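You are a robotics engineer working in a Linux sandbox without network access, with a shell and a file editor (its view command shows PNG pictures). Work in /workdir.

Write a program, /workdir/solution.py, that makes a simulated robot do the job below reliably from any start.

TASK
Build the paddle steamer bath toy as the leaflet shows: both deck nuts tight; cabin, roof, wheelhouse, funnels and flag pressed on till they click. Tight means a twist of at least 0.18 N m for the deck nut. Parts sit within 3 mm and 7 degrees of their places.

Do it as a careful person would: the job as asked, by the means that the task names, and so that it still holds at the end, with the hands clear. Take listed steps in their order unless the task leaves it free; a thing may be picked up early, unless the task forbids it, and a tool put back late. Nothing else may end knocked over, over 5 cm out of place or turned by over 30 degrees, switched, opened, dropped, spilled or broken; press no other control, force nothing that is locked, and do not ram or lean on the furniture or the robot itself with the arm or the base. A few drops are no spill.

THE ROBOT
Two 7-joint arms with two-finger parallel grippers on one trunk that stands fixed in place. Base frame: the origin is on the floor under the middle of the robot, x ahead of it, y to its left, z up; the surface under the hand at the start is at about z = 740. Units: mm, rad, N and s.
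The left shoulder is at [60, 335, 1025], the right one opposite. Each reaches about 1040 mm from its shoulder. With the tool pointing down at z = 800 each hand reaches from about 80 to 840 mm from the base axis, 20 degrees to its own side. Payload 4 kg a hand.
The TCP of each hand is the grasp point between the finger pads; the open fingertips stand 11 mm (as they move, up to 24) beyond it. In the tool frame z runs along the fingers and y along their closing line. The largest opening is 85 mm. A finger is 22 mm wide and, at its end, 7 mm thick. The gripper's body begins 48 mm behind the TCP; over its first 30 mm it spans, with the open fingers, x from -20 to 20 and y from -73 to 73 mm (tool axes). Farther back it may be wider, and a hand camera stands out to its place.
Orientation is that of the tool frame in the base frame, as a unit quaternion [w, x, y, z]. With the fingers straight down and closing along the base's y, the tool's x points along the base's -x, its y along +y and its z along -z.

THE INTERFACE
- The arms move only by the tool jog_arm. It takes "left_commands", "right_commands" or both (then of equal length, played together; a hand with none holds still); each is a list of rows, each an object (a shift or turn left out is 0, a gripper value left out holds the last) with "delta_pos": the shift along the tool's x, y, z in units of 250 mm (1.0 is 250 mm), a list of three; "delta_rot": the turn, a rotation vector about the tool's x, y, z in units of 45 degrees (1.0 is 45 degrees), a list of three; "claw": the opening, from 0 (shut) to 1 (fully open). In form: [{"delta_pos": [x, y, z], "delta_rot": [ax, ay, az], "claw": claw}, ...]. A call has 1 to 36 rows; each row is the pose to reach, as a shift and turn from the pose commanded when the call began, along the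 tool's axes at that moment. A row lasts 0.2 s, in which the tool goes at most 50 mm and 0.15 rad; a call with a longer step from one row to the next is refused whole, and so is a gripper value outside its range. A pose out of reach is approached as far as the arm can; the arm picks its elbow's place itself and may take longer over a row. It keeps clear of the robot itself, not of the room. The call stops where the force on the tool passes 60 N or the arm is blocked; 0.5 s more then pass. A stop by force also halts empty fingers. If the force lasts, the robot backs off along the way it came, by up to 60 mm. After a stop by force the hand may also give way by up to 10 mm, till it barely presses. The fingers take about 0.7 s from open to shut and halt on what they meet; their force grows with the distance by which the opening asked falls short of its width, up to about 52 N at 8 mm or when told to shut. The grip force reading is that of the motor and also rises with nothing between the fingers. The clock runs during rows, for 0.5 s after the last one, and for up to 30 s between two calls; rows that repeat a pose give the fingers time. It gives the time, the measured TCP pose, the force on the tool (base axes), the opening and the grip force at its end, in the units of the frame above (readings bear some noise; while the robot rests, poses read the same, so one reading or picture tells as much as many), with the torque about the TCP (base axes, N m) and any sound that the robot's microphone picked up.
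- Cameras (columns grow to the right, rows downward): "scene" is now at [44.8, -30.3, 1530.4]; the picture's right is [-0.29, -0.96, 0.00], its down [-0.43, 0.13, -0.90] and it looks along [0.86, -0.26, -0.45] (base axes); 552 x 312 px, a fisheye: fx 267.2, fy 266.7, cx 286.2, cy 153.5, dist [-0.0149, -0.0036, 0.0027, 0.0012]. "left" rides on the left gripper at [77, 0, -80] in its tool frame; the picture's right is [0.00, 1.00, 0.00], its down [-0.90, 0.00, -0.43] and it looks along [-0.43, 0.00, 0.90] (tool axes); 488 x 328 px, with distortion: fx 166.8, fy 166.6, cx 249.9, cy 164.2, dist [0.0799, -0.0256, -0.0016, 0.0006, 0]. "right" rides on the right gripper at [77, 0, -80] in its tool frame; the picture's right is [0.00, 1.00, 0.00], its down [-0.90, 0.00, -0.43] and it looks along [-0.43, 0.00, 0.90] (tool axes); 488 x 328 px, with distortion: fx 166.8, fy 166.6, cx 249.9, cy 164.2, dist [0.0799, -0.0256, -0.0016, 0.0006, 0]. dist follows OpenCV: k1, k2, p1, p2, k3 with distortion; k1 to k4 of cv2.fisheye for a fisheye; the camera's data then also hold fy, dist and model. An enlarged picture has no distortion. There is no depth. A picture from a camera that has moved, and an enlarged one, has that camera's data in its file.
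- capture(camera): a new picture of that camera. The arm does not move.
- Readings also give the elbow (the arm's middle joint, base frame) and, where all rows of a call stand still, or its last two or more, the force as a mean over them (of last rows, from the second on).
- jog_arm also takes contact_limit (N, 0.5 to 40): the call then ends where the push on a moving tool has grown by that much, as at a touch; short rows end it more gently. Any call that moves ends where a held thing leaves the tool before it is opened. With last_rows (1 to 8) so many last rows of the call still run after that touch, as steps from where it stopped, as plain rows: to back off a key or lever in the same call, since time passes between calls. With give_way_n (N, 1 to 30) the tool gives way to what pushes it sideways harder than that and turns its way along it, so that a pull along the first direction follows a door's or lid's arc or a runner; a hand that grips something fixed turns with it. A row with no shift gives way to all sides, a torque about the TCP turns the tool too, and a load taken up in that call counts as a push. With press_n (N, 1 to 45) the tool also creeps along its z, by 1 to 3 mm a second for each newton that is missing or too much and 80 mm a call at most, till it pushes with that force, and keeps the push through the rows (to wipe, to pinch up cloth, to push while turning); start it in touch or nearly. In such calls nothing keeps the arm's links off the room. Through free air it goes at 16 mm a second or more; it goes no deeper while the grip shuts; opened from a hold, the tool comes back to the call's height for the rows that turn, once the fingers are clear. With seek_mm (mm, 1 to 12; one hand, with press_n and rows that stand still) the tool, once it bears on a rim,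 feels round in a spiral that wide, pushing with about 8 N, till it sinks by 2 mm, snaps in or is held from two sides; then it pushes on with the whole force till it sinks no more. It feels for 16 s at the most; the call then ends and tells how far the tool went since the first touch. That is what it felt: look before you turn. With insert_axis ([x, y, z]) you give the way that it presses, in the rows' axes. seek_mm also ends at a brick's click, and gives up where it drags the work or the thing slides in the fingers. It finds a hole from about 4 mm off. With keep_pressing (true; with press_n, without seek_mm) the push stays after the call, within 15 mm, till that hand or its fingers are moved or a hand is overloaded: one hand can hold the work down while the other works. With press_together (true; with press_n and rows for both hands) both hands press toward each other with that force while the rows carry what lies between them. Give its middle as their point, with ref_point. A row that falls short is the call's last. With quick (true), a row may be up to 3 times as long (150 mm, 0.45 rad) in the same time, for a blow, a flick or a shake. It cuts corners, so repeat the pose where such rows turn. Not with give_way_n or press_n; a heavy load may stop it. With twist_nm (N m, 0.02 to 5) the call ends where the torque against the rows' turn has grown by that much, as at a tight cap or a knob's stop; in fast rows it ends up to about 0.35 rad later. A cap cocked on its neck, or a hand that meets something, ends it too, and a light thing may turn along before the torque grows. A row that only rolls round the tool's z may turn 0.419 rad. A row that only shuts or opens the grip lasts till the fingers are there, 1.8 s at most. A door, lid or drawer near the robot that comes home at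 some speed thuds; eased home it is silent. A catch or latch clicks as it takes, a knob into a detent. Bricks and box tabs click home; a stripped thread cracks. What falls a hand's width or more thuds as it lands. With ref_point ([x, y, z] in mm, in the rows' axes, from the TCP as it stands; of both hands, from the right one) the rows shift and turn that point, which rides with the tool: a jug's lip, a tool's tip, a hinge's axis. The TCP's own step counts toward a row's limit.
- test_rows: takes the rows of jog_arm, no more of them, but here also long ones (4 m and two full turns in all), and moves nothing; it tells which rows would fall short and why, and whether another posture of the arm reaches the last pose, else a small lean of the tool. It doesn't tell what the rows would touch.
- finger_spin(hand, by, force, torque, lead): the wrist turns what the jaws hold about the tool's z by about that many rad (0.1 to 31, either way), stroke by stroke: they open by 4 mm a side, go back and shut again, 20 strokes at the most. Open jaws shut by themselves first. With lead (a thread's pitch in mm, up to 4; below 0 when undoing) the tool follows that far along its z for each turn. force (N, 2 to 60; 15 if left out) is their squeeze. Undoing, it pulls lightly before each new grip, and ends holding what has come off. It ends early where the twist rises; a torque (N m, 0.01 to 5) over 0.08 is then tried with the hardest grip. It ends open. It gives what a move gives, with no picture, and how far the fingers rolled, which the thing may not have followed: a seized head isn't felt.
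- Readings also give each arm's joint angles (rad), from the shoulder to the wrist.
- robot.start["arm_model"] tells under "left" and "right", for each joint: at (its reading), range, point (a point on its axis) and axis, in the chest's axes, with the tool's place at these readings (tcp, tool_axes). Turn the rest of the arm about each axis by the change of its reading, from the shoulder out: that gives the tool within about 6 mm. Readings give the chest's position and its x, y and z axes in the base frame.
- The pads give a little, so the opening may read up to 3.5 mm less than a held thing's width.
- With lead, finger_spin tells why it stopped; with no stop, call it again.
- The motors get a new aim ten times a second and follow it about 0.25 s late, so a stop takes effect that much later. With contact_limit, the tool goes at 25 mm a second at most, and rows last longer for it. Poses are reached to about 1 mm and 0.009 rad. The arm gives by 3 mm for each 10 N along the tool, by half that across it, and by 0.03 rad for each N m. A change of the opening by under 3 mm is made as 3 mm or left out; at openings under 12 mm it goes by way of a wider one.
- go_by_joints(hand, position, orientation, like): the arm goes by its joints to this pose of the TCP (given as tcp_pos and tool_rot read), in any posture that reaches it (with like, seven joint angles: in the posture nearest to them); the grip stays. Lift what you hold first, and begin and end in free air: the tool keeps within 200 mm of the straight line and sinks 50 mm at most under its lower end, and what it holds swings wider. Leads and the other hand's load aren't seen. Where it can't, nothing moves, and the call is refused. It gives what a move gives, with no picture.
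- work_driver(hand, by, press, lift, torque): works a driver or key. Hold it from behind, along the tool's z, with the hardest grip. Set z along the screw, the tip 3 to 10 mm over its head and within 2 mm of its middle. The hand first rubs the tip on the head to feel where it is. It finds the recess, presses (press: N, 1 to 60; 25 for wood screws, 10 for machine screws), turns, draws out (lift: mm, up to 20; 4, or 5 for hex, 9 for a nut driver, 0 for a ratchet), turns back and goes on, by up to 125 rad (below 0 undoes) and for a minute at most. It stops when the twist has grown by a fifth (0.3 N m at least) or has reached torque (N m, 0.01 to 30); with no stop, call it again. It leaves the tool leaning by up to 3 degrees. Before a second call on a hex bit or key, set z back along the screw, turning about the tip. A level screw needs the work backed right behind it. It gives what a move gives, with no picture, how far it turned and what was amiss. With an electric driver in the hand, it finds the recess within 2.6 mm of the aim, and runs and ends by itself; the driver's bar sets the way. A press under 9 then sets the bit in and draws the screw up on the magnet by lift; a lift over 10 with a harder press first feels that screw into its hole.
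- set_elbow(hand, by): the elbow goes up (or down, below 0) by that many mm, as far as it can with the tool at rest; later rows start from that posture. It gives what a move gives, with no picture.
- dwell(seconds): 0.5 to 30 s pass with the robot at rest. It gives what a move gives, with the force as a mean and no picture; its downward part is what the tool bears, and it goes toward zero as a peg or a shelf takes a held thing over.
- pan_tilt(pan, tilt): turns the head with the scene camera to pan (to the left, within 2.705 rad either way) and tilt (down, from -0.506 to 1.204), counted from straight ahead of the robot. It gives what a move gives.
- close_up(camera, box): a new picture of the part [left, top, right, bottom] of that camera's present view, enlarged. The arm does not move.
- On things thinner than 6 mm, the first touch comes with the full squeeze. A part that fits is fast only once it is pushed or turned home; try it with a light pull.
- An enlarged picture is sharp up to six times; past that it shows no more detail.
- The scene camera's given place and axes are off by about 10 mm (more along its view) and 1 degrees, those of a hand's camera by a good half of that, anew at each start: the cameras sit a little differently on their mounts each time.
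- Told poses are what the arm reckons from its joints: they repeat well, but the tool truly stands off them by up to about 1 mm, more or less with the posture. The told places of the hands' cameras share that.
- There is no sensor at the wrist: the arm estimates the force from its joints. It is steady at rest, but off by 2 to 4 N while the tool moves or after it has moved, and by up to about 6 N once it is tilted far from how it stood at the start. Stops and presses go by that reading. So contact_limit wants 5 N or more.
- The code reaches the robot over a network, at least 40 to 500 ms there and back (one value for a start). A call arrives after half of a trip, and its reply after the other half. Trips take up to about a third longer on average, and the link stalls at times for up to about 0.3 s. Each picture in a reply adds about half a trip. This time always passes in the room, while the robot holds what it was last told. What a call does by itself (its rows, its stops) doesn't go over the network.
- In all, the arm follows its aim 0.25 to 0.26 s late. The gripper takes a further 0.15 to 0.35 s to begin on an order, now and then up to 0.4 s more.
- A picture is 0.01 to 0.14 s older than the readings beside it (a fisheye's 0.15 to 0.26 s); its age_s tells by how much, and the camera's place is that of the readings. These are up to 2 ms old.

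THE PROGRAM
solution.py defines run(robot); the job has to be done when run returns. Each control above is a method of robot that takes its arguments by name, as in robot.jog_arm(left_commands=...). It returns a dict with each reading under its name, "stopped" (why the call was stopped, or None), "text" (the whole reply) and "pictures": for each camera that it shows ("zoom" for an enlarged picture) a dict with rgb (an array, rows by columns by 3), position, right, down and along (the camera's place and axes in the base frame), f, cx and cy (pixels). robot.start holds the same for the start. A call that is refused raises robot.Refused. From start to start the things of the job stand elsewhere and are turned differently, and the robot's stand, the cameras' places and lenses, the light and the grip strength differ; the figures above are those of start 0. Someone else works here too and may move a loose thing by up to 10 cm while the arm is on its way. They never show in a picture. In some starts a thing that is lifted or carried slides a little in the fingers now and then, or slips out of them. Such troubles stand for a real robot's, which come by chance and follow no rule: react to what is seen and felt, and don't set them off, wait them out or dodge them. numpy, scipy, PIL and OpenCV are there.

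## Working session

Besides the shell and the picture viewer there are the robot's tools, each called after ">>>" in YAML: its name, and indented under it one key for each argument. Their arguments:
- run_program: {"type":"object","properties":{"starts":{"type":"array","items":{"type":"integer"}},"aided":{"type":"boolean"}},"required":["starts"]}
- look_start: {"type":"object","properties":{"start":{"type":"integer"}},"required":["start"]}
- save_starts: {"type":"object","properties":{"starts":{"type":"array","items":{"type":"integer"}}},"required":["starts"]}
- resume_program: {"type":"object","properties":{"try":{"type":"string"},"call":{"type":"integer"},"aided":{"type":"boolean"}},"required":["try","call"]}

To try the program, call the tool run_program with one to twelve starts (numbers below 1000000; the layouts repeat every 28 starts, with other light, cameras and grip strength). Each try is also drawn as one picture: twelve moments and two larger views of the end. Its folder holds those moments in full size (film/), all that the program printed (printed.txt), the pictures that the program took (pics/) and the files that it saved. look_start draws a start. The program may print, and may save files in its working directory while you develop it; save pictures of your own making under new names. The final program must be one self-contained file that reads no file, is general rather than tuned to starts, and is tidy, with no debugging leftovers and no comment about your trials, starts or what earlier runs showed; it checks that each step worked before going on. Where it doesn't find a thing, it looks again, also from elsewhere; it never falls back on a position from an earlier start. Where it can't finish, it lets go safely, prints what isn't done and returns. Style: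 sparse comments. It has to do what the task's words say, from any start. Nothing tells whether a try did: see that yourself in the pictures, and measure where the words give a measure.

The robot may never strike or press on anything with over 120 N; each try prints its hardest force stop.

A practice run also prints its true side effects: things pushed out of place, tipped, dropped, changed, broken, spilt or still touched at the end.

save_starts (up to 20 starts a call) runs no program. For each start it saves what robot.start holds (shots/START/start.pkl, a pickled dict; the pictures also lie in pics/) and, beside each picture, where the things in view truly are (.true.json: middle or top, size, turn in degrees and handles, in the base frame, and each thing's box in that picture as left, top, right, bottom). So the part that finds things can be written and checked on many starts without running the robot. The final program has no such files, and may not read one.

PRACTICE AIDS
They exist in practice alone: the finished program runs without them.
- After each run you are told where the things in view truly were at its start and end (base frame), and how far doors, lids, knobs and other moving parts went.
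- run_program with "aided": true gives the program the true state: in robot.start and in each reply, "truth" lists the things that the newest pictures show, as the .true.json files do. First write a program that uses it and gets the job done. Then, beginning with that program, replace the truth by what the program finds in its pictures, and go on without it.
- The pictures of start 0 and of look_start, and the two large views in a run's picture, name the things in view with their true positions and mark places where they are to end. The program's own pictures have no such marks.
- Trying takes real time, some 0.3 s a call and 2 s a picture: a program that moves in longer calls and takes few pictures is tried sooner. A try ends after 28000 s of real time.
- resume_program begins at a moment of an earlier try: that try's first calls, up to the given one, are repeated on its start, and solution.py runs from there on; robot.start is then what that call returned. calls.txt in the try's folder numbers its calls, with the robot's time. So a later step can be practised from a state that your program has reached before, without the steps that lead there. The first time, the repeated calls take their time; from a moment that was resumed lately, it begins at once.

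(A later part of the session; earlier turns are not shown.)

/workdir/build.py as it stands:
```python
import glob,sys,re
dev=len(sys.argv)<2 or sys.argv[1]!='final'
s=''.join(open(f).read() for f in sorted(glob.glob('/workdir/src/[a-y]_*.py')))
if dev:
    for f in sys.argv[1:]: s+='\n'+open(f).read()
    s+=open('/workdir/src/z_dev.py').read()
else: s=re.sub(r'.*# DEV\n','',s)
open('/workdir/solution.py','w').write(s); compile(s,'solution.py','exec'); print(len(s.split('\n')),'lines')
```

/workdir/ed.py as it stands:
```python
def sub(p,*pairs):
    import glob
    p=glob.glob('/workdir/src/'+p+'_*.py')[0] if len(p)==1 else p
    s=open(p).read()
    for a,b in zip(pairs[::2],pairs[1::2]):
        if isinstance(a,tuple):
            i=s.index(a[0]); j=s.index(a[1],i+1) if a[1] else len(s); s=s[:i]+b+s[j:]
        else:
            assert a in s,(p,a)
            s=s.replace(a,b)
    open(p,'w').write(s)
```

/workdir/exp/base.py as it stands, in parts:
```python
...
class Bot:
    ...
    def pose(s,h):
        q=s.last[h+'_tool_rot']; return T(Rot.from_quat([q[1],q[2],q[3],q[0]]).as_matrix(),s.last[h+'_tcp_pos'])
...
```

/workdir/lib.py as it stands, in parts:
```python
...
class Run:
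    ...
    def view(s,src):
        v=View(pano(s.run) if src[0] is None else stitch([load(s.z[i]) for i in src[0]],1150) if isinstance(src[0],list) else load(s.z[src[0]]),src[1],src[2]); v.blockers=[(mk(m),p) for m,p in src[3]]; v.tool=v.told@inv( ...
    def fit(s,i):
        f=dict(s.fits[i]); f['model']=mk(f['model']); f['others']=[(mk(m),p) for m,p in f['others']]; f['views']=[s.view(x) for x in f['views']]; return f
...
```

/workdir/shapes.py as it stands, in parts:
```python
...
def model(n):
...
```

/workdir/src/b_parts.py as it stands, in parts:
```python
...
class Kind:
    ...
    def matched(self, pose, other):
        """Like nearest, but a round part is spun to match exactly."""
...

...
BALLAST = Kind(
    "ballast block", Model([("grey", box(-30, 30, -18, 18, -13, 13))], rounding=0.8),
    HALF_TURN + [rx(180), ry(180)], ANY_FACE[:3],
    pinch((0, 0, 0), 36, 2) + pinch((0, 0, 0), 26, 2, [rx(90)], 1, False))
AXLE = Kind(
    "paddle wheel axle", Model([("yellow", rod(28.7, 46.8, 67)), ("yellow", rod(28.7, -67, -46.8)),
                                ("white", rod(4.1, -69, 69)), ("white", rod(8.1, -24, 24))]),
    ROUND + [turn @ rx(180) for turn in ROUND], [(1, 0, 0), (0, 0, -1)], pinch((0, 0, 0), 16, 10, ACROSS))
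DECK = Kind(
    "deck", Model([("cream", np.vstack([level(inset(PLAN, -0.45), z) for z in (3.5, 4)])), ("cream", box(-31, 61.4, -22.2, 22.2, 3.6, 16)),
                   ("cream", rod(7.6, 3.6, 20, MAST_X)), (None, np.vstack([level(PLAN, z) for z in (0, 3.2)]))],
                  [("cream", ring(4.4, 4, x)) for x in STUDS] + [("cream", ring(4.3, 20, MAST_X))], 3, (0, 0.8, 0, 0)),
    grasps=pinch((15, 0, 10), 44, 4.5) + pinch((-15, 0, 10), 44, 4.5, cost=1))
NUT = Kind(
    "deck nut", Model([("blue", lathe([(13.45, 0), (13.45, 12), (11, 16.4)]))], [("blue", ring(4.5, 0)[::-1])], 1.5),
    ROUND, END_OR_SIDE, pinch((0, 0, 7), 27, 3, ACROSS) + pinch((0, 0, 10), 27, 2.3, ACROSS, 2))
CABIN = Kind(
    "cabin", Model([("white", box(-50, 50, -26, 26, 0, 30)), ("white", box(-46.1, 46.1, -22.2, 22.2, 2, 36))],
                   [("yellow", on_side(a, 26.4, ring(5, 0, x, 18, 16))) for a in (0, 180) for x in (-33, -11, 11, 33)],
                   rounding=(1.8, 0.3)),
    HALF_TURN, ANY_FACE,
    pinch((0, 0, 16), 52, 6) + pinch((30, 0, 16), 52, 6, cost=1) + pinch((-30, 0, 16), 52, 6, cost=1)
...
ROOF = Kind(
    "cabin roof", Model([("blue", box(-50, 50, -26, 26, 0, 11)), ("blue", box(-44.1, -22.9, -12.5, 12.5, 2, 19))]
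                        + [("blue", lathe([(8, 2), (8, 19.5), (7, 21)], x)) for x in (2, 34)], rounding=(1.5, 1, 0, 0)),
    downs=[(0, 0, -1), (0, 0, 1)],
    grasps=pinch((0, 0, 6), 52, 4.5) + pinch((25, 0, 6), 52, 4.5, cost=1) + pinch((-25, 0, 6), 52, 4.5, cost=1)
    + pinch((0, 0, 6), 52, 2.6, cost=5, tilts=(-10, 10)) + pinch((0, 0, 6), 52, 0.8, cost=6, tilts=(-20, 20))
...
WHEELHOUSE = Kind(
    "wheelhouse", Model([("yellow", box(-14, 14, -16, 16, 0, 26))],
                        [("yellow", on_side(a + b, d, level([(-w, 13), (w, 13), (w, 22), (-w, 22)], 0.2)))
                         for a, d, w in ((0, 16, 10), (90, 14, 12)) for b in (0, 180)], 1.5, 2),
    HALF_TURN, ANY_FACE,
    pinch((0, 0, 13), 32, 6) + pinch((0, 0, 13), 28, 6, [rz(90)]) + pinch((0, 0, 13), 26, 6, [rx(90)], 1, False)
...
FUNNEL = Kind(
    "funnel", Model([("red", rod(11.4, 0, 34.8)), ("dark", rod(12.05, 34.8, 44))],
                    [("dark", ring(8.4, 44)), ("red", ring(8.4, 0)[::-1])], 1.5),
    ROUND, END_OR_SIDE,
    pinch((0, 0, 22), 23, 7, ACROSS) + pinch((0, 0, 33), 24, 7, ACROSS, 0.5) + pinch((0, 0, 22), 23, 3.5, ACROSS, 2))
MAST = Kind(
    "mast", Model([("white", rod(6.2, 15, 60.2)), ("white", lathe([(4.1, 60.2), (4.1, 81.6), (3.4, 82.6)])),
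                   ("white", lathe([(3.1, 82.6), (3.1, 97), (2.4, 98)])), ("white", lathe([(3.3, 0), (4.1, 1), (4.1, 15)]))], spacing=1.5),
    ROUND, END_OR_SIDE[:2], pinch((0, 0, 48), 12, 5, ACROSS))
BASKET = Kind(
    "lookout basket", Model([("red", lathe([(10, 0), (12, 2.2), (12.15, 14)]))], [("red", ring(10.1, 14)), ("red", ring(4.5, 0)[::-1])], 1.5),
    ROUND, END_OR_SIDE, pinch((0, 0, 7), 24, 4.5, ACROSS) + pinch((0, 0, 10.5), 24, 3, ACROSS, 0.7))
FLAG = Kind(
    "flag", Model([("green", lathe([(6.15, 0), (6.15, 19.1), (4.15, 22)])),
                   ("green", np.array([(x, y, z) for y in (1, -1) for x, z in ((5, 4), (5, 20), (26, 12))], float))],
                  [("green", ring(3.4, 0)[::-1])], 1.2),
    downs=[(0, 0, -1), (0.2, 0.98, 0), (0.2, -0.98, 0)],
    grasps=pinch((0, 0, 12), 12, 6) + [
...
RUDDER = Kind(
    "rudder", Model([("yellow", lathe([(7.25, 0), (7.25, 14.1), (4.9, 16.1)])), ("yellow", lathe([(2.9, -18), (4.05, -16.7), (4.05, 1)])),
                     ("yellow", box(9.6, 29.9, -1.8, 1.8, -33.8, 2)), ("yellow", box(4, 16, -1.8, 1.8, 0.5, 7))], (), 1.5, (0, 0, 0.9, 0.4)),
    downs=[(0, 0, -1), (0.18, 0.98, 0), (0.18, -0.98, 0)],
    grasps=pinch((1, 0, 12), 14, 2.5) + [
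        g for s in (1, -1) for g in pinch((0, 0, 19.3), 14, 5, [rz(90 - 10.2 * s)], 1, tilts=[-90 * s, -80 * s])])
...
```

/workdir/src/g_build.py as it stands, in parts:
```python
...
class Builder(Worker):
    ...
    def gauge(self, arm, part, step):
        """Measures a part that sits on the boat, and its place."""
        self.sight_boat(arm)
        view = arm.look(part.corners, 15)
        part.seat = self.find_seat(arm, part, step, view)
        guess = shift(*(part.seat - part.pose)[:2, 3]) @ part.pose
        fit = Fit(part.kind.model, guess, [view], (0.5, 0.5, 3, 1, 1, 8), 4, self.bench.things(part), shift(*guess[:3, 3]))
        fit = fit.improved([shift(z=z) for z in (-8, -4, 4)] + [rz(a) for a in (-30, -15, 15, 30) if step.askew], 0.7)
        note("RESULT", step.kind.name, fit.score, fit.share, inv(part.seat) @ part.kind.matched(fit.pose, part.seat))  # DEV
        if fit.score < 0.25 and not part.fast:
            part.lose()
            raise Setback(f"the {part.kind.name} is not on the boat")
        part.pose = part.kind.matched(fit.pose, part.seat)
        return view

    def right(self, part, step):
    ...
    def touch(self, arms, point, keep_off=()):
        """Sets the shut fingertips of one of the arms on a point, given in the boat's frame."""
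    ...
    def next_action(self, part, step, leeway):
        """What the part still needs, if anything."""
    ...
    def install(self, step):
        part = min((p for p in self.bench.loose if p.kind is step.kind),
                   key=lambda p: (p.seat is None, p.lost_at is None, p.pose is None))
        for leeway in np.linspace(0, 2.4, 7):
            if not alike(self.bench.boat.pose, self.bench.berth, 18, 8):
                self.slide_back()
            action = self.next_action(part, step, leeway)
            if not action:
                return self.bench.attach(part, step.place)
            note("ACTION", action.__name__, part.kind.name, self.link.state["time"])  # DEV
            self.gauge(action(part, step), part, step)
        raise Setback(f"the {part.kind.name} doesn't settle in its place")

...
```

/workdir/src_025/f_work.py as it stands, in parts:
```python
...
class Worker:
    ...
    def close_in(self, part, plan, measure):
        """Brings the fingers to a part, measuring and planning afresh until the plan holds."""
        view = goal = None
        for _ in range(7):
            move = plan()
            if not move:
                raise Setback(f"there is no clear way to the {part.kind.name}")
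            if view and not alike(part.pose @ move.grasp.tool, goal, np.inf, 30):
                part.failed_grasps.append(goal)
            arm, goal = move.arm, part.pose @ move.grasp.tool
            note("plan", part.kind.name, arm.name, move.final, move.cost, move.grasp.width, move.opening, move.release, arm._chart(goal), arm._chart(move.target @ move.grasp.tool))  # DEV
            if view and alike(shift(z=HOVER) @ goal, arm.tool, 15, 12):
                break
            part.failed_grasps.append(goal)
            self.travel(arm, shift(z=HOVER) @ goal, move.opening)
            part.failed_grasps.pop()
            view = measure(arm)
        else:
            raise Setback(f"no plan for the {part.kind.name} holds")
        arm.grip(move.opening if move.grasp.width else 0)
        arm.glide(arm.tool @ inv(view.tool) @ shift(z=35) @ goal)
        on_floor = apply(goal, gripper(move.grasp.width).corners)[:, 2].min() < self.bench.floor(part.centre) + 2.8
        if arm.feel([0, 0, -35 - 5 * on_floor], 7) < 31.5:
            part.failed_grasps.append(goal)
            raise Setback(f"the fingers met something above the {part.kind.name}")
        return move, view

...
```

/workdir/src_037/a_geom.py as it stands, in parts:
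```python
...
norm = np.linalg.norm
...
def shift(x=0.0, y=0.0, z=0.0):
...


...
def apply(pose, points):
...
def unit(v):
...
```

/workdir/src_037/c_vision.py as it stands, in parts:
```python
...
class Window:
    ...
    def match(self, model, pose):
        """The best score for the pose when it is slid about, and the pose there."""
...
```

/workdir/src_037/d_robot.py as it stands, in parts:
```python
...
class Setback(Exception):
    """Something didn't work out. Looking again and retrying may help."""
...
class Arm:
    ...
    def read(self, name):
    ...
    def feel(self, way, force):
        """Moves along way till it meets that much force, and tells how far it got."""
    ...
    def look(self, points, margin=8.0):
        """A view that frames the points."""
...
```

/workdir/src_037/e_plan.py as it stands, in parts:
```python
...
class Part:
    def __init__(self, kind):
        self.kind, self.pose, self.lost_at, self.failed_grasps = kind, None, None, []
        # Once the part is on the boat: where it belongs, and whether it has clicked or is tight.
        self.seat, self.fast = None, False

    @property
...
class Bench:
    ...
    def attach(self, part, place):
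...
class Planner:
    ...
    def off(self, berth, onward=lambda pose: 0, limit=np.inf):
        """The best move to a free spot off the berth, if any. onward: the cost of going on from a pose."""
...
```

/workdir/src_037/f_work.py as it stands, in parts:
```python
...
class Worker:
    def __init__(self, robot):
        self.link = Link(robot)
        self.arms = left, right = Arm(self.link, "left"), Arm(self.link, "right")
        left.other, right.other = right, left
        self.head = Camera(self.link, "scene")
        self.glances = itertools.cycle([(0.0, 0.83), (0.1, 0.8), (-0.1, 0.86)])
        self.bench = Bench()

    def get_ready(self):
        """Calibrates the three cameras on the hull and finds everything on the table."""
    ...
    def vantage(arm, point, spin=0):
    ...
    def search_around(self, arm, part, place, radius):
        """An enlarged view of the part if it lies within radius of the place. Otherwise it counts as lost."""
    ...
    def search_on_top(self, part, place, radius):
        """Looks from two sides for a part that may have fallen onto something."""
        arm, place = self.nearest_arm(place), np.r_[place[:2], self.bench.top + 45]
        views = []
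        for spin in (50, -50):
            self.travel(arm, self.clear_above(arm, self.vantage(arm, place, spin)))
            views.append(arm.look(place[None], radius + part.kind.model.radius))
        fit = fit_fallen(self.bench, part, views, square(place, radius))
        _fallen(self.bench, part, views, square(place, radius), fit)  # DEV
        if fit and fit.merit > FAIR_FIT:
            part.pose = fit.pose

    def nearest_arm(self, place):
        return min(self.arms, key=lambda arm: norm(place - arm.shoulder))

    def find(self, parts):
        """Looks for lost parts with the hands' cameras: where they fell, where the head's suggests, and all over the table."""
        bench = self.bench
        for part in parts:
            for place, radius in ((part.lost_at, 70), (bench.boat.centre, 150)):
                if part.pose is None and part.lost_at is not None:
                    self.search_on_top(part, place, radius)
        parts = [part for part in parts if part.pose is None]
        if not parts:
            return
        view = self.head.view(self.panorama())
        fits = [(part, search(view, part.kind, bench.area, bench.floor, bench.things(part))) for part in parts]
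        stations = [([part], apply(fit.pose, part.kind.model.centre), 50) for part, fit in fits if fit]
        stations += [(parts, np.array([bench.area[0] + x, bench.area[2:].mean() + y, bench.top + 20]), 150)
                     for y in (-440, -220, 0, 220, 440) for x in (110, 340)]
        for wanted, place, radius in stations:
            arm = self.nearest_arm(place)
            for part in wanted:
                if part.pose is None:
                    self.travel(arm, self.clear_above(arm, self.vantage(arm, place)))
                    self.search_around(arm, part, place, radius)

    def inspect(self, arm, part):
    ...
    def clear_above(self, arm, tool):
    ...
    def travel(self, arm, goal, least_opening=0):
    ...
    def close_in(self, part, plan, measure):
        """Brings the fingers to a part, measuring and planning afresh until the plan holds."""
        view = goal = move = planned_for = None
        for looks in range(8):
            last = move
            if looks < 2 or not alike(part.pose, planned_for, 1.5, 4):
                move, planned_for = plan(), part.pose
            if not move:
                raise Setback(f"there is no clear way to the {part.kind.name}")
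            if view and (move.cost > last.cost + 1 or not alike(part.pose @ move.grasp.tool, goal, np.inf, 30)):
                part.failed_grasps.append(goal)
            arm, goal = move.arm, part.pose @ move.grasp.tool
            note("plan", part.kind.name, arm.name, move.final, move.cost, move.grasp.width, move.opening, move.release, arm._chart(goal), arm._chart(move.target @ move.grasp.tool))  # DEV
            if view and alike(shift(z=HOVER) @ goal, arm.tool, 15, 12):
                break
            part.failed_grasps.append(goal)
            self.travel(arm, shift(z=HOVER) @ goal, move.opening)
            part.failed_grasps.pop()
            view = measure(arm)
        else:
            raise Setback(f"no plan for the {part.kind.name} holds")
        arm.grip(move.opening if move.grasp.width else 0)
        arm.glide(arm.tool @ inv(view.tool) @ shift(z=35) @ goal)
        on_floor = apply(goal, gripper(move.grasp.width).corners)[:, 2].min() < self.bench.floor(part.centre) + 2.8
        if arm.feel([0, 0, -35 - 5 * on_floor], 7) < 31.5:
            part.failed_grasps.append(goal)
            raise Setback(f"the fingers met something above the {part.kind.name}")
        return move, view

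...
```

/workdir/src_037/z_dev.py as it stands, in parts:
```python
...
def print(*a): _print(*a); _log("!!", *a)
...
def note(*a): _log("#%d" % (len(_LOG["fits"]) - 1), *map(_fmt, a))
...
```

```bash
cd /workdir && python3 - <<'EOF'
import glob,re
import numpy as np
n=0
for f in sorted(glob.glob('runs/0[23]*_start*/log.txt')):
    if f[5:8] <'024': continue
    last={}; L=open(f).read().split('\n')
    for i,l in enumerate(L):
        m=re.match(r'  c\d+ (\S+) (\w) (.*?)(-?[\d.]+) (-?[\d.]+) (-?[\d.]+) F',l)
        if not m: continue
        p=np.array([float(m[k]) for k in (4,5,6)])
        if 'contact' in m[3]:
            n+=1
            if 'TOUCH' in l and (np.linalg.norm(p-last[m[2]])<2.5 or 'met something' in L[i+1]): print(f[5:-8],round(np.linalg.norm(p-last[m[2]]),1),l[:90],'|',L[i+1][:70])
        last[m[2]]=p
print(n)
EOF
```

```text
024_start140 2.0   c557 jog r contact=8 580.2 -14.7 859.8 F -1 2 2 o 23.2 52 TOUCH | #351 LEFT funnel 10.88
024_start141 2.2   c551 jog r contact=8 592.0 26.7 860.6 F -3 -3 -2 o 22.4 53 TOUCH | #386 LEFT funnel 10.78
024_start146 2.0   c447 jog r contact=8 599.8 57.3 874.0 F 0 -0 -1 o 23.7 48 TOUCH | #299 LEFT funnel 11.25
024_start146 1.4   c511 jog r contact=8 587.2 32.5 860.0 F 0 1 -1 o 23.0 48 TOUCH | #350 LEFT funnel 11.64
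024_start146 0.7   c657 jog r contact=8 673.9 164.4 897.4 F 0 0 1 o 12.2 48 TOUCH | #456 LEFT flag 19.39
024_start146 1.4   c658 jog r contact=12 675.0 163.5 897.4 F 0 -0 1 o 12.2 48 TOUCH |   c660 jog r press_n=12 seek_mm=3 676.7 163.4 897.1 F 0 -0 6 o 12.2 48
024_start146 1.6   c668 jog r contact=8 675.6 164.2 897.2 F -0 1 -1 o 12.2 48 TOUCH | #463 LEFT flag 19.78
024_start146 1.9   c669 jog r contact=12 674.0 165.2 897.2 F 0 0 -0 o 12.2 48 TOUCH |   c671 jog r press_n=12 seek_mm=5 669.7 166.7 897.1 F 1 -1 6 o 12.2 48
024_start146 0.7   c688 jog r contact=8 674.2 165.4 897.1 F 1 0 -1 o 12.2 48 TOUCH | #479 LEFT flag 19.84
024_start146 0.2   c689 jog r contact=12 674.0 165.4 897.1 F 0 -0 -1 o 12.2 48 TOUCH |   c691 jog r press_n=12 seek_mm=5 669.8 167.0 897.1 F 1 -0 6 o 12.2 48
024_start146 1.6   c699 jog r contact=8 674.9 163.5 897.1 F 0 0 -0 o 12.2 48 TOUCH | #486 LEFT flag 19.75
024_start146 0.8   c700 jog r contact=12 675.4 164.1 896.9 F 0 1 -0 o 12.2 48 TOUCH |   c702 jog r press_n=12 seek_mm=5 670.5 166.5 896.9 F -0 -1 6 o 12.2 4
024_start147 0.8   c433 jog r contact=12 608.7 61.6 864.5 F 0 -0 -2 o 27.9 44 TOUCH |   c435 jog r press_n=12 seek_mm=3 608.3 61.9 858.0 F 1 0 -0 o 27.9 44 
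024_start147 0.2   c476 jog r contact=12 598.8 13.9 872.8 F 1 -3 -0 o 22.8 44 TOUCH |   c478 jog r press_n=12 seek_mm=3 598.6 13.7 865.5 F 2 -2 0 o 22.8 44 
024_start147 1.6   c530 jog r contact=12 589.5 -17.0 856.6 F 2 -2 1 o 22.4 44 TOUCH |   c532 jog r press_n=12 seek_mm=3 592.2 -16.3 850.5 F 1 -1 9 o 22.4 44
024_start157 0.6   c190 jog r contact=12 568.4 -151.4 825.4 F -0 -1 1 o 26.0 44 TOUCH |   c192 jog r press_n=12 seek_mm=3 571.6 -151.2 821.4 F -2 4 8 o 26.0 4
024_start162 0.3   c451 jog r contact=12 643.6 146.3 863.9 F -1 -2 1 o 28.2 43 TOUCH |   c453 jog r press_n=12 seek_mm=3 645.0 146.4 857.7 F 1 -2 4 o 28.2 43
024_start162 0.4   c491 jog r contact=12 635.8 94.8 862.7 F 1 -1 0 o 23.7 42 TOUCH |   c493 jog r press_n=12 seek_mm=3 636.3 94.6 855.2 F 1 -2 2 o 23.7 43 
025_start151 2.2   c271 jog r contact=6 637.8 -107.0 831.5 F -4 3 1 o 0.0 35 TOUCH |   c272 jog r press_n=15 keep_pr=True 637.7 -106.9 830.6 F -6 0 17 o 0.
025_start152 1.4   c546 jog r contact=8 613.0 19.3 863.9 F 2 1 -1 o 22.8 46 TOUCH | #332 LEFT funnel 11.72
025_start152 1.4   c547 jog r contact=12 613.0 20.0 862.7 F 2 1 -2 o 22.8 46 TOUCH |   c549 jog r press_n=12 seek_mm=3 614.0 16.3 855.6 F 4 6 6 o 22.8 46 t
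025_start154 0.1   c139 jog l contact=12 603.9 13.7 822.9 F 0 -1 1 o 45.1 47 TOUCH |   c141 jog l press_n=12 seek_mm=3 601.2 14.2 811.1 F 1 -1 1 o 45.1 47 
025_start158 1.3   c550 jog r contact=12 594.1 -51.3 860.5 F -1 3 -2 o 23.6 54 TOUCH |   c552 jog r press_n=12 seek_mm=3 595.9 -55.2 854.2 F 3 5 5 o 23.6 54 
025_start171 0.5   c438 jog r contact=8 583.1 132.4 858.2 F -1 -1 2 o 32.0 54 TOUCH | #304 LEFT wheelhouse 10.62
025_start171 0.1   c439 jog r contact=12 583.1 132.5 858.1 F -0 -1 1 o 32.0 54 TOUCH |   c441 jog r press_n=12 seek_mm=3 582.5 128.5 851.2 F 2 -1 2 o 32.0 54
027_start171 0.4   c568 jog r contact=8 571.0 65.1 861.6 F 1 0 3 o 23.7 54 TOUCH | #68 LEFT funnel 12.75
027_start171 0.1   c569 jog r contact=12 571.1 65.0 861.6 F 1 1 3 o 23.7 54 TOUCH |   c571 jog r press_n=12 seek_mm=3 571.6 61.4 851.3 F 2 1 0 o 23.7 53 t
028_start160 1.5   c221 jog l contact=12 563.8 2.8 824.6 F -2 -2 -3 o 25.7 45 TOUCH |   c222 jog l 564.2 2.7 825.8 F 0 0 -0 o 40.9 0 
028_start161 0.8   c562 jog r contact=12 601.7 -21.3 871.8 F -0 -1 1 o 23.5 52 TOUCH |   c564 jog r press_n=12 seek_mm=3 601.2 -23.7 865.2 F 2 1 10 o 23.5 53
028_start164 0.3   c550 jog r contact=12 602.3 -15.2 871.6 F 1 1 1 o 23.5 51 TOUCH |   c552 jog r press_n=12 seek_mm=3 601.7 -15.3 864.3 F 2 1 1 o 23.5 51 
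028_start166 1.9   c662 jog r contact=8 592.7 -64.8 860.3 F -2 3 4 o 23.6 57 TOUCH | #378 LEFT funnel 11.60
028_start166 0.3   c663 jog r contact=12 592.5 -65.0 860.3 F -3 5 5 o 23.6 57 TOUCH |   c665 jog r press_n=12 seek_mm=3 593.4 -67.7 851.4 F -4 3 6 o 23.6 56
028_start167 0.7   c689 jog r contact=12 621.4 64.9 893.6 F 1 2 0 o 23.6 46 TOUCH |   c691 jog r press_n=12 seek_mm=3 619.6 63.2 871.4 F 0 -0 -2 o 23.6 46
029_start152 1.1   c298 jog l contact=12 653.7 123.7 824.8 F -0 -1 -4 o 26.7 46 TOUCH |   c299 jog l 653.7 124.3 825.6 F -0 -2 -2 o 40.7 0 
029_start152 0.2   c531 jog r contact=12 621.5 82.3 861.2 F -1 1 2 o 28.0 46 TOUCH |   c533 jog r press_n=12 seek_mm=3 623.2 81.9 856.2 F -0 1 2 o 28.0 46 
029_start152 1.7   c658 jog r contact=8 600.5 6.6 859.9 F 2 2 -3 o 23.2 46 TOUCH | #401 LEFT funnel 12.01
029_start172 0.7   c467 jog r contact=12 621.3 27.6 862.9 F -1 -1 1 o 31.9 45 TOUCH |   c469 jog r press_n=12 seek_mm=3 620.5 24.0 856.2 F -2 -2 2 o 31.9 45
029_start174 0.2   c504 jog r contact=12 606.1 41.5 872.5 F 2 -2 2 o 23.6 46 TOUCH |   c506 jog r press_n=12 seek_mm=3 609.7 41.9 865.5 F 0 -0 9 o 23.6 46 
029_start175 0.5   c292 jog l contact=12 651.0 92.0 825.5 F -1 1 0 o 26.5 48 TOUCH |   c294 jog l press_n=12 seek_mm=3 654.7 93.4 821.2 F 1 3 6 o 26.0 47 t
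029_start175 0.4   c566 jog r contact=12 609.9 2.9 873.2 F 3 0 -0 o 23.7 48 TOUCH |   c568 jog r press_n=12 seek_mm=3 610.8 2.7 864.9 F 5 2 -0 o 23.7 48 t
029_start175 0.9   c606 jog r contact=12 599.1 -25.8 858.0 F 3 0 -0 o 22.4 48 TOUCH |   c608 jog r press_n=12 seek_mm=3 599.2 -25.9 850.9 F 4 2 0 o 22.4 48 
030_start149 0.4   c245 jog r contact=8 601.0 -133.5 831.2 F -1 -0 2 o 26.4 45 TOUCH | #195 LEFT deck nut 17.65
030_start149 1.1   c246 jog r contact=12 601.4 -132.5 831.1 F -1 -0 1 o 26.4 45 TOUCH |   c248 jog r press_n=12 seek_mm=3 597.6 -134.6 827.0 F -1 1 8 o 26.4 4
030_start157 2.2   c199 jog l contact=8 568.1 -36.0 828.7 F 0 1 0 o 45.2 43 TOUCH | #181 LEFT deck 19.42
030_start157 0.8   c200 jog l contact=12 567.6 -35.6 828.2 F 1 1 1 o 45.2 43 TOUCH |   c202 jog l press_n=12 seek_mm=3 565.6 -35.7 809.7 F 0 0 -1 o 45.2 43
030_start157 0.7   c672 jog r contact=12 563.2 -82.6 861.7 F 2 0 -2 o 23.7 44 TOUCH |   c674 jog r press_n=12 seek_mm=3 563.2 -82.4 855.1 F 2 -0 -2 o 23.7 4
032_start222 23.1   c458 jog r contact=7 712.5 -248.1 777.3 F -2 -2 2 o 66.5 1 TOUCH | !! Trying again: the fingers met something above the cabin roof
032_start222 0.3   c593 jog r contact=12 594.2 -44.3 872.1 F -1 1 -6 o 23.6 46 TOUCH |   c595 jog r press_n=12 seek_mm=3 594.5 -44.6 865.3 F -2 1 -6 o 23.6 4
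037_start227 1.1   c640 jog r contact=8 566.7 72.9 860.6 F -0 -0 -1 o 23.5 56 TOUCH | #377 LEFT funnel 12.24
037_start227 0.3   c641 jog r contact=12 566.7 72.6 860.5 F -0 0 -1 o 23.5 56 TOUCH |   c643 jog r press_n=12 seek_mm=3 567.3 69.6 851.4 F 1 -0 -2 o 23.1 56
037_start357 1.1   c496 jog r contact=12 618.8 18.7 864.7 F 1 0 1 o 27.9 50 TOUCH |   c498 jog r press_n=12 seek_mm=3 619.9 15.4 858.9 F 3 -0 8 o 27.9 50 
037_start357 0.2   c556 jog r contact=12 606.4 -34.2 872.3 F 1 -1 0 o 23.5 50 TOUCH |   c558 jog r press_n=12 seek_mm=3 606.1 -34.1 865.6 F 1 -2 2 o 23.5 50
037_start357 0.3   c608 jog r contact=12 589.5 -59.8 858.2 F 0 -2 1 o 23.1 50 TOUCH |   c610 jog r press_n=12 seek_mm=3 590.2 -59.6 849.8 F -0 -1 3 o 23.1 4
038_start330 0.7   c741 jog l contact=12 726.7 227.0 895.0 F 1 -0 -1 o 23.2 53 TOUCH |   c743 jog l press_n=12 seek_mm=3 726.0 224.4 894.7 F 1 1 6 o 23.2 53 
038_start366 1.2   c510 jog r contact=12 620.2 30.4 859.7 F 1 -0 2 o 32.0 47 TOUCH |   c512 jog r press_n=12 seek_mm=3 622.5 27.2 854.9 F 5 1 9 o 32.0 48 t
038_start366 2.2   c626 jog r contact=8 592.4 -36.2 876.0 F 2 -1 3 o 23.6 47 TOUCH | #360 LEFT funnel 10.65
038_start366 1.0   c627 jog r contact=12 593.0 -36.0 875.2 F 1 -2 4 o 23.6 47 TOUCH |   c629 jog r press_n=12 seek_mm=3 594.1 -34.7 867.7 F 0 3 12 o 23.6 48
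038_start377 0.4   c772 jog r contact=7 635.8 -495.9 802.2 F 0 0 -0 o 43.2 0 TOUCH | !! Trying again: the fingers met something above the rudder
038_start377 0.6   c784 jog r contact=7 635.5 -496.7 802.1 F -1 1 -1 o 42.8 1 TOUCH | !! Trying again: the fingers met something above the rudder
038_start380 26.3   c671 jog l contact=7 567.3 -175.1 773.6 F -2 0 4 o 38.5 0 TOUCH | !! Trying again: the fingers met something above the lookout basket
3327
```

```bash
cd /workdir && python3 - <<'EOF'
from ed import sub
sub('f', '''        if arm.feel([0, 0, -35 - 5 * on_floor], 7) < 31.5:
''', '''        gone = arm.feel([0, 0, -35 - 5 * on_floor], 7)
        # Setting off can upset the force reading enough to pass for a touch.
        if gone < 2:
            gone += arm.feel([0, 0, gone - 35 - 5 * on_floor], 10)
        if gone < 31.5:
''', '''            if not move:
                raise Setback(f"there is no clear way''', '''            if not move:
                if not any(arm.steadying for arm in self.arms):
                    measure(self.come_to_see(part.centre, next(self.sides)))
                raise Setback(f"there is no clear way''',
'''    def nearest_arm(self, place):
        return min(self.arms, key=lambda arm: norm(place - arm.shoulder))
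''', '''    def come_to_see(self, place, spin=0):
        arm = min(self.arms, key=lambda arm: norm(place - arm.shoulder))
        self.travel(arm, self.clear_above(arm, self.vantage(arm, place, spin)))
        return arm
''', '''        arm, place = self.nearest_arm(place), np.r_[place[:2], self.bench.top + 45]
        views = []
        for spin in (50, -50):
            self.travel(arm, self.clear_above(arm, self.vantage(arm, place, spin)))
            views.append(arm.look(place[None], radius + part.kind.model.radius))
''', '''        place = np.r_[place[:2], self.bench.top + 45]
        views = [self.come_to_see(place, spin).look(place[None], radius + part.kind.model.radius) for spin in (50, -50)]
''', '''            arm = self.nearest_arm(place)
            for part in wanted:
                if part.pose is None:
                    self.travel(arm, self.clear_above(arm, self.vantage(arm, place)))
                    self.search_around(arm, part, place, radius)
''', '''            for part in wanted:
                if part.pose is None:
                    self.search_around(self.come_to_see(place), part, place, radius)
''', '''        self.bench = Bench()

    def get_ready''', '''        self.sides = itertools.cycle([0, 50, -50])
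        self.bench = Bench()

    def get_ready''')
sub('g', '''        part.pose = part.kind.matched(fit.pose, part.seat)
        return view
''', '''        # Nothing sits lower than its place. If it seems to, its distance from the camera is misjudged.
        sight = unit(view.pose[:3, 3] - apply(fit.pose, part.kind.model.centre))
        part.pose = shift(*sight * sight[2] * max(0, (part.seat - fit.pose)[2, 3])) @ part.kind.matched(fit.pose, part.seat)
        return view
''', '''        for leeway in np.linspace(0, 2.4, 7):
''', '''        for _ in range(7):
''', '''            action = self.next_action(part, step, leeway)
            if not action:
                return self.bench.attach(part, step.place)
''', '''            action = self.next_action(part, step, min(0.4 * part.handlings, 2.4))
            if not action:
                return self.bench.attach(part, step.place)
            part.handlings = 1 if part.seat is None else part.handlings + 1
''')
sub('e', '''        # Once the part is on the boat: where it belongs, and whether it has clicked or is tight.
        self.seat, self.fast = None, False
''', '''        # Once the part is on the boat: where it belongs, whether it has clicked or is tight, and how often it was worked on.
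        self.seat, self.fast, self.handlings = None, False, 0
''')
EOF
grep -n nearest_arm src/*.py; python3 build.py
cat > t7.py <<'EOF'
from lib import *
import re
K={k.name:k for k in (BALLAST,AXLE,DECK,NUT,CABIN,ROOF,WHEELHOUSE,FUNNEL,MAST,BASKET,FLAG,RUDDER)}
for run in sorted(glob.glob('runs/03[78]_start*')):
    r=Run(run); out=[]
    for l in open(run+'/log.txt'):
        m=re.match(r'#(\d+) RESULT (.*) ([\d.]+) ([\d.]+) <(\S+) (\S+) (\S+) r',l)
        if m and float(m[7])<-1.5:
            f=r.fit(int(m[1])); kind=K[m[2]]; off=np.array([float(m[i]) for i in (5,6,7)])
            j=int(m[1])
            while r.fits[j]['by']!='find_seat': j-=1
            seat=kind.matched(r.fits[j]['pose'],f['pose']) if kind is BALLAST else r.fits[j]['pose']
            if kind in (MAST,BASKET): seat=f['pose']
            s=unit(f['views'][0].pose[:3,3]-apply(f['pose'],kind.model.centre))
            new=off+(s*s[2]*-off[2])@seat[:3,:3]
            out.append('%s %.1f>%.1f'%(m[2][:4],norm(off[:2]),norm(new[:2])))
    print(run[5:],*out,sep=' | ')
EOF
python3 t7.py
```

```text
2053 lines
037_start227 | ball 0.8>0.2 | mast 0.3>0.8 | look 0.4>0.3
037_start307 | ball 0.5>0.2 | mast 0.8>0.9 | flag 0.5>0.2 | rudd 0.3>0.7
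037_start311 | ball 0.9>0.4 | look 0.6>0.2
037_start312
037_start330 | ball 1.3>0.6
037_start340 | ball 0.7>0.2
037_start351 | ball 0.7>0.4 | mast 0.2>0.7
037_start357 | mast 0.8>1.3
038_start330 | ball 2.2>0.9
038_start366 | ball 1.1>0.4 | mast 0.3>0.6
038_start372 | ball 0.7>0.2
038_start374 | look 0.3>0.5
038_start377 | ball 1.3>0.4 | mast 1.1>1.7
038_start378 | ball 2.6>1.1
038_start380 | ball 0.9>0.3
038_start382 | rudd 0.3>0.7
```

```bash
cd /workdir && python3 - <<'EOF'
from ed import sub
sub('g', '''        # Nothing sits lower than its place. If it seems to, its distance from the camera is misjudged.
        sight = unit(view.pose[:3, 3] - apply(fit.pose, part.kind.model.centre))
        part.pose = shift(*sight * sight[2] * max(0, (part.seat - fit.pose)[2, 3])) @ part.kind.matched(fit.pose, part.seat)
''', '''        # A part that seems to sit lower than its place may be nearer to the camera than it looks.
        sight = unit(view.pose[:3, 3] - apply(fit.pose, part.kind.model.centre))
        nearer = shift(*sight * sight[2] * max(0, (part.seat - fit.pose)[2, 3])) @ fit.pose
        part.pose = part.kind.matched(min(fit.pose, nearer, key=lambda pose: norm((pose - part.seat)[:2, 3])), part.seat)
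''')
EOF
cat > exp/stress.py <<'EOF'
_S = dict(mode=None, step=None, n=None)
_inst, _next, _close, _line = Builder.install, Builder.next_action, Worker.close_in, Builder.line_up
def _install(self, step):
    if _S["n"] is None: _S["n"] = int(abs(self.link.robot.start["right_tcp_pos"][0]) * 10)
    if _S["step"] is not step:
        _S["n"] += 1; _S.update(step=step, mode=("noplan", "right", "lineup")[_S["n"] % 3]); note("STRESS", _S["mode"])
    return _inst(self, step)
def _next_action(self, part, step, leeway):
    a = _next(self, part, step, leeway)
    if _S["mode"] == "right" and part.seat is not None and not part.fast:
        _S["mode"] = "noplan"; return self.right
    return a
def _close_in(self, part, plan, measure):
    if _S["mode"] == "noplan": _S["mode"] = "right2" if part.seat is not None else None; plan = lambda: None
    return _close(self, part, plan, measure)
def _next_action2(self, part, step, leeway):
    if _S["mode"] == "right2" and part.seat is not None:
        _S["mode"] = None; return self.right
    return _next_action(self, part, step, leeway)
def _line_up(self, arm, step, aim):
    r = _line(self, arm, step, aim)
    if _S["mode"] == "lineup": _S["mode"] = None; raise Setback("(test)")
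    return r
Builder.install, Builder.next_action, Worker.close_in, Builder.line_up = _install, _next_action2, _close_in, _line_up
EOF
python3 build.py exp/stress.py; cp -r src src_039
```

```text
2079 lines
```

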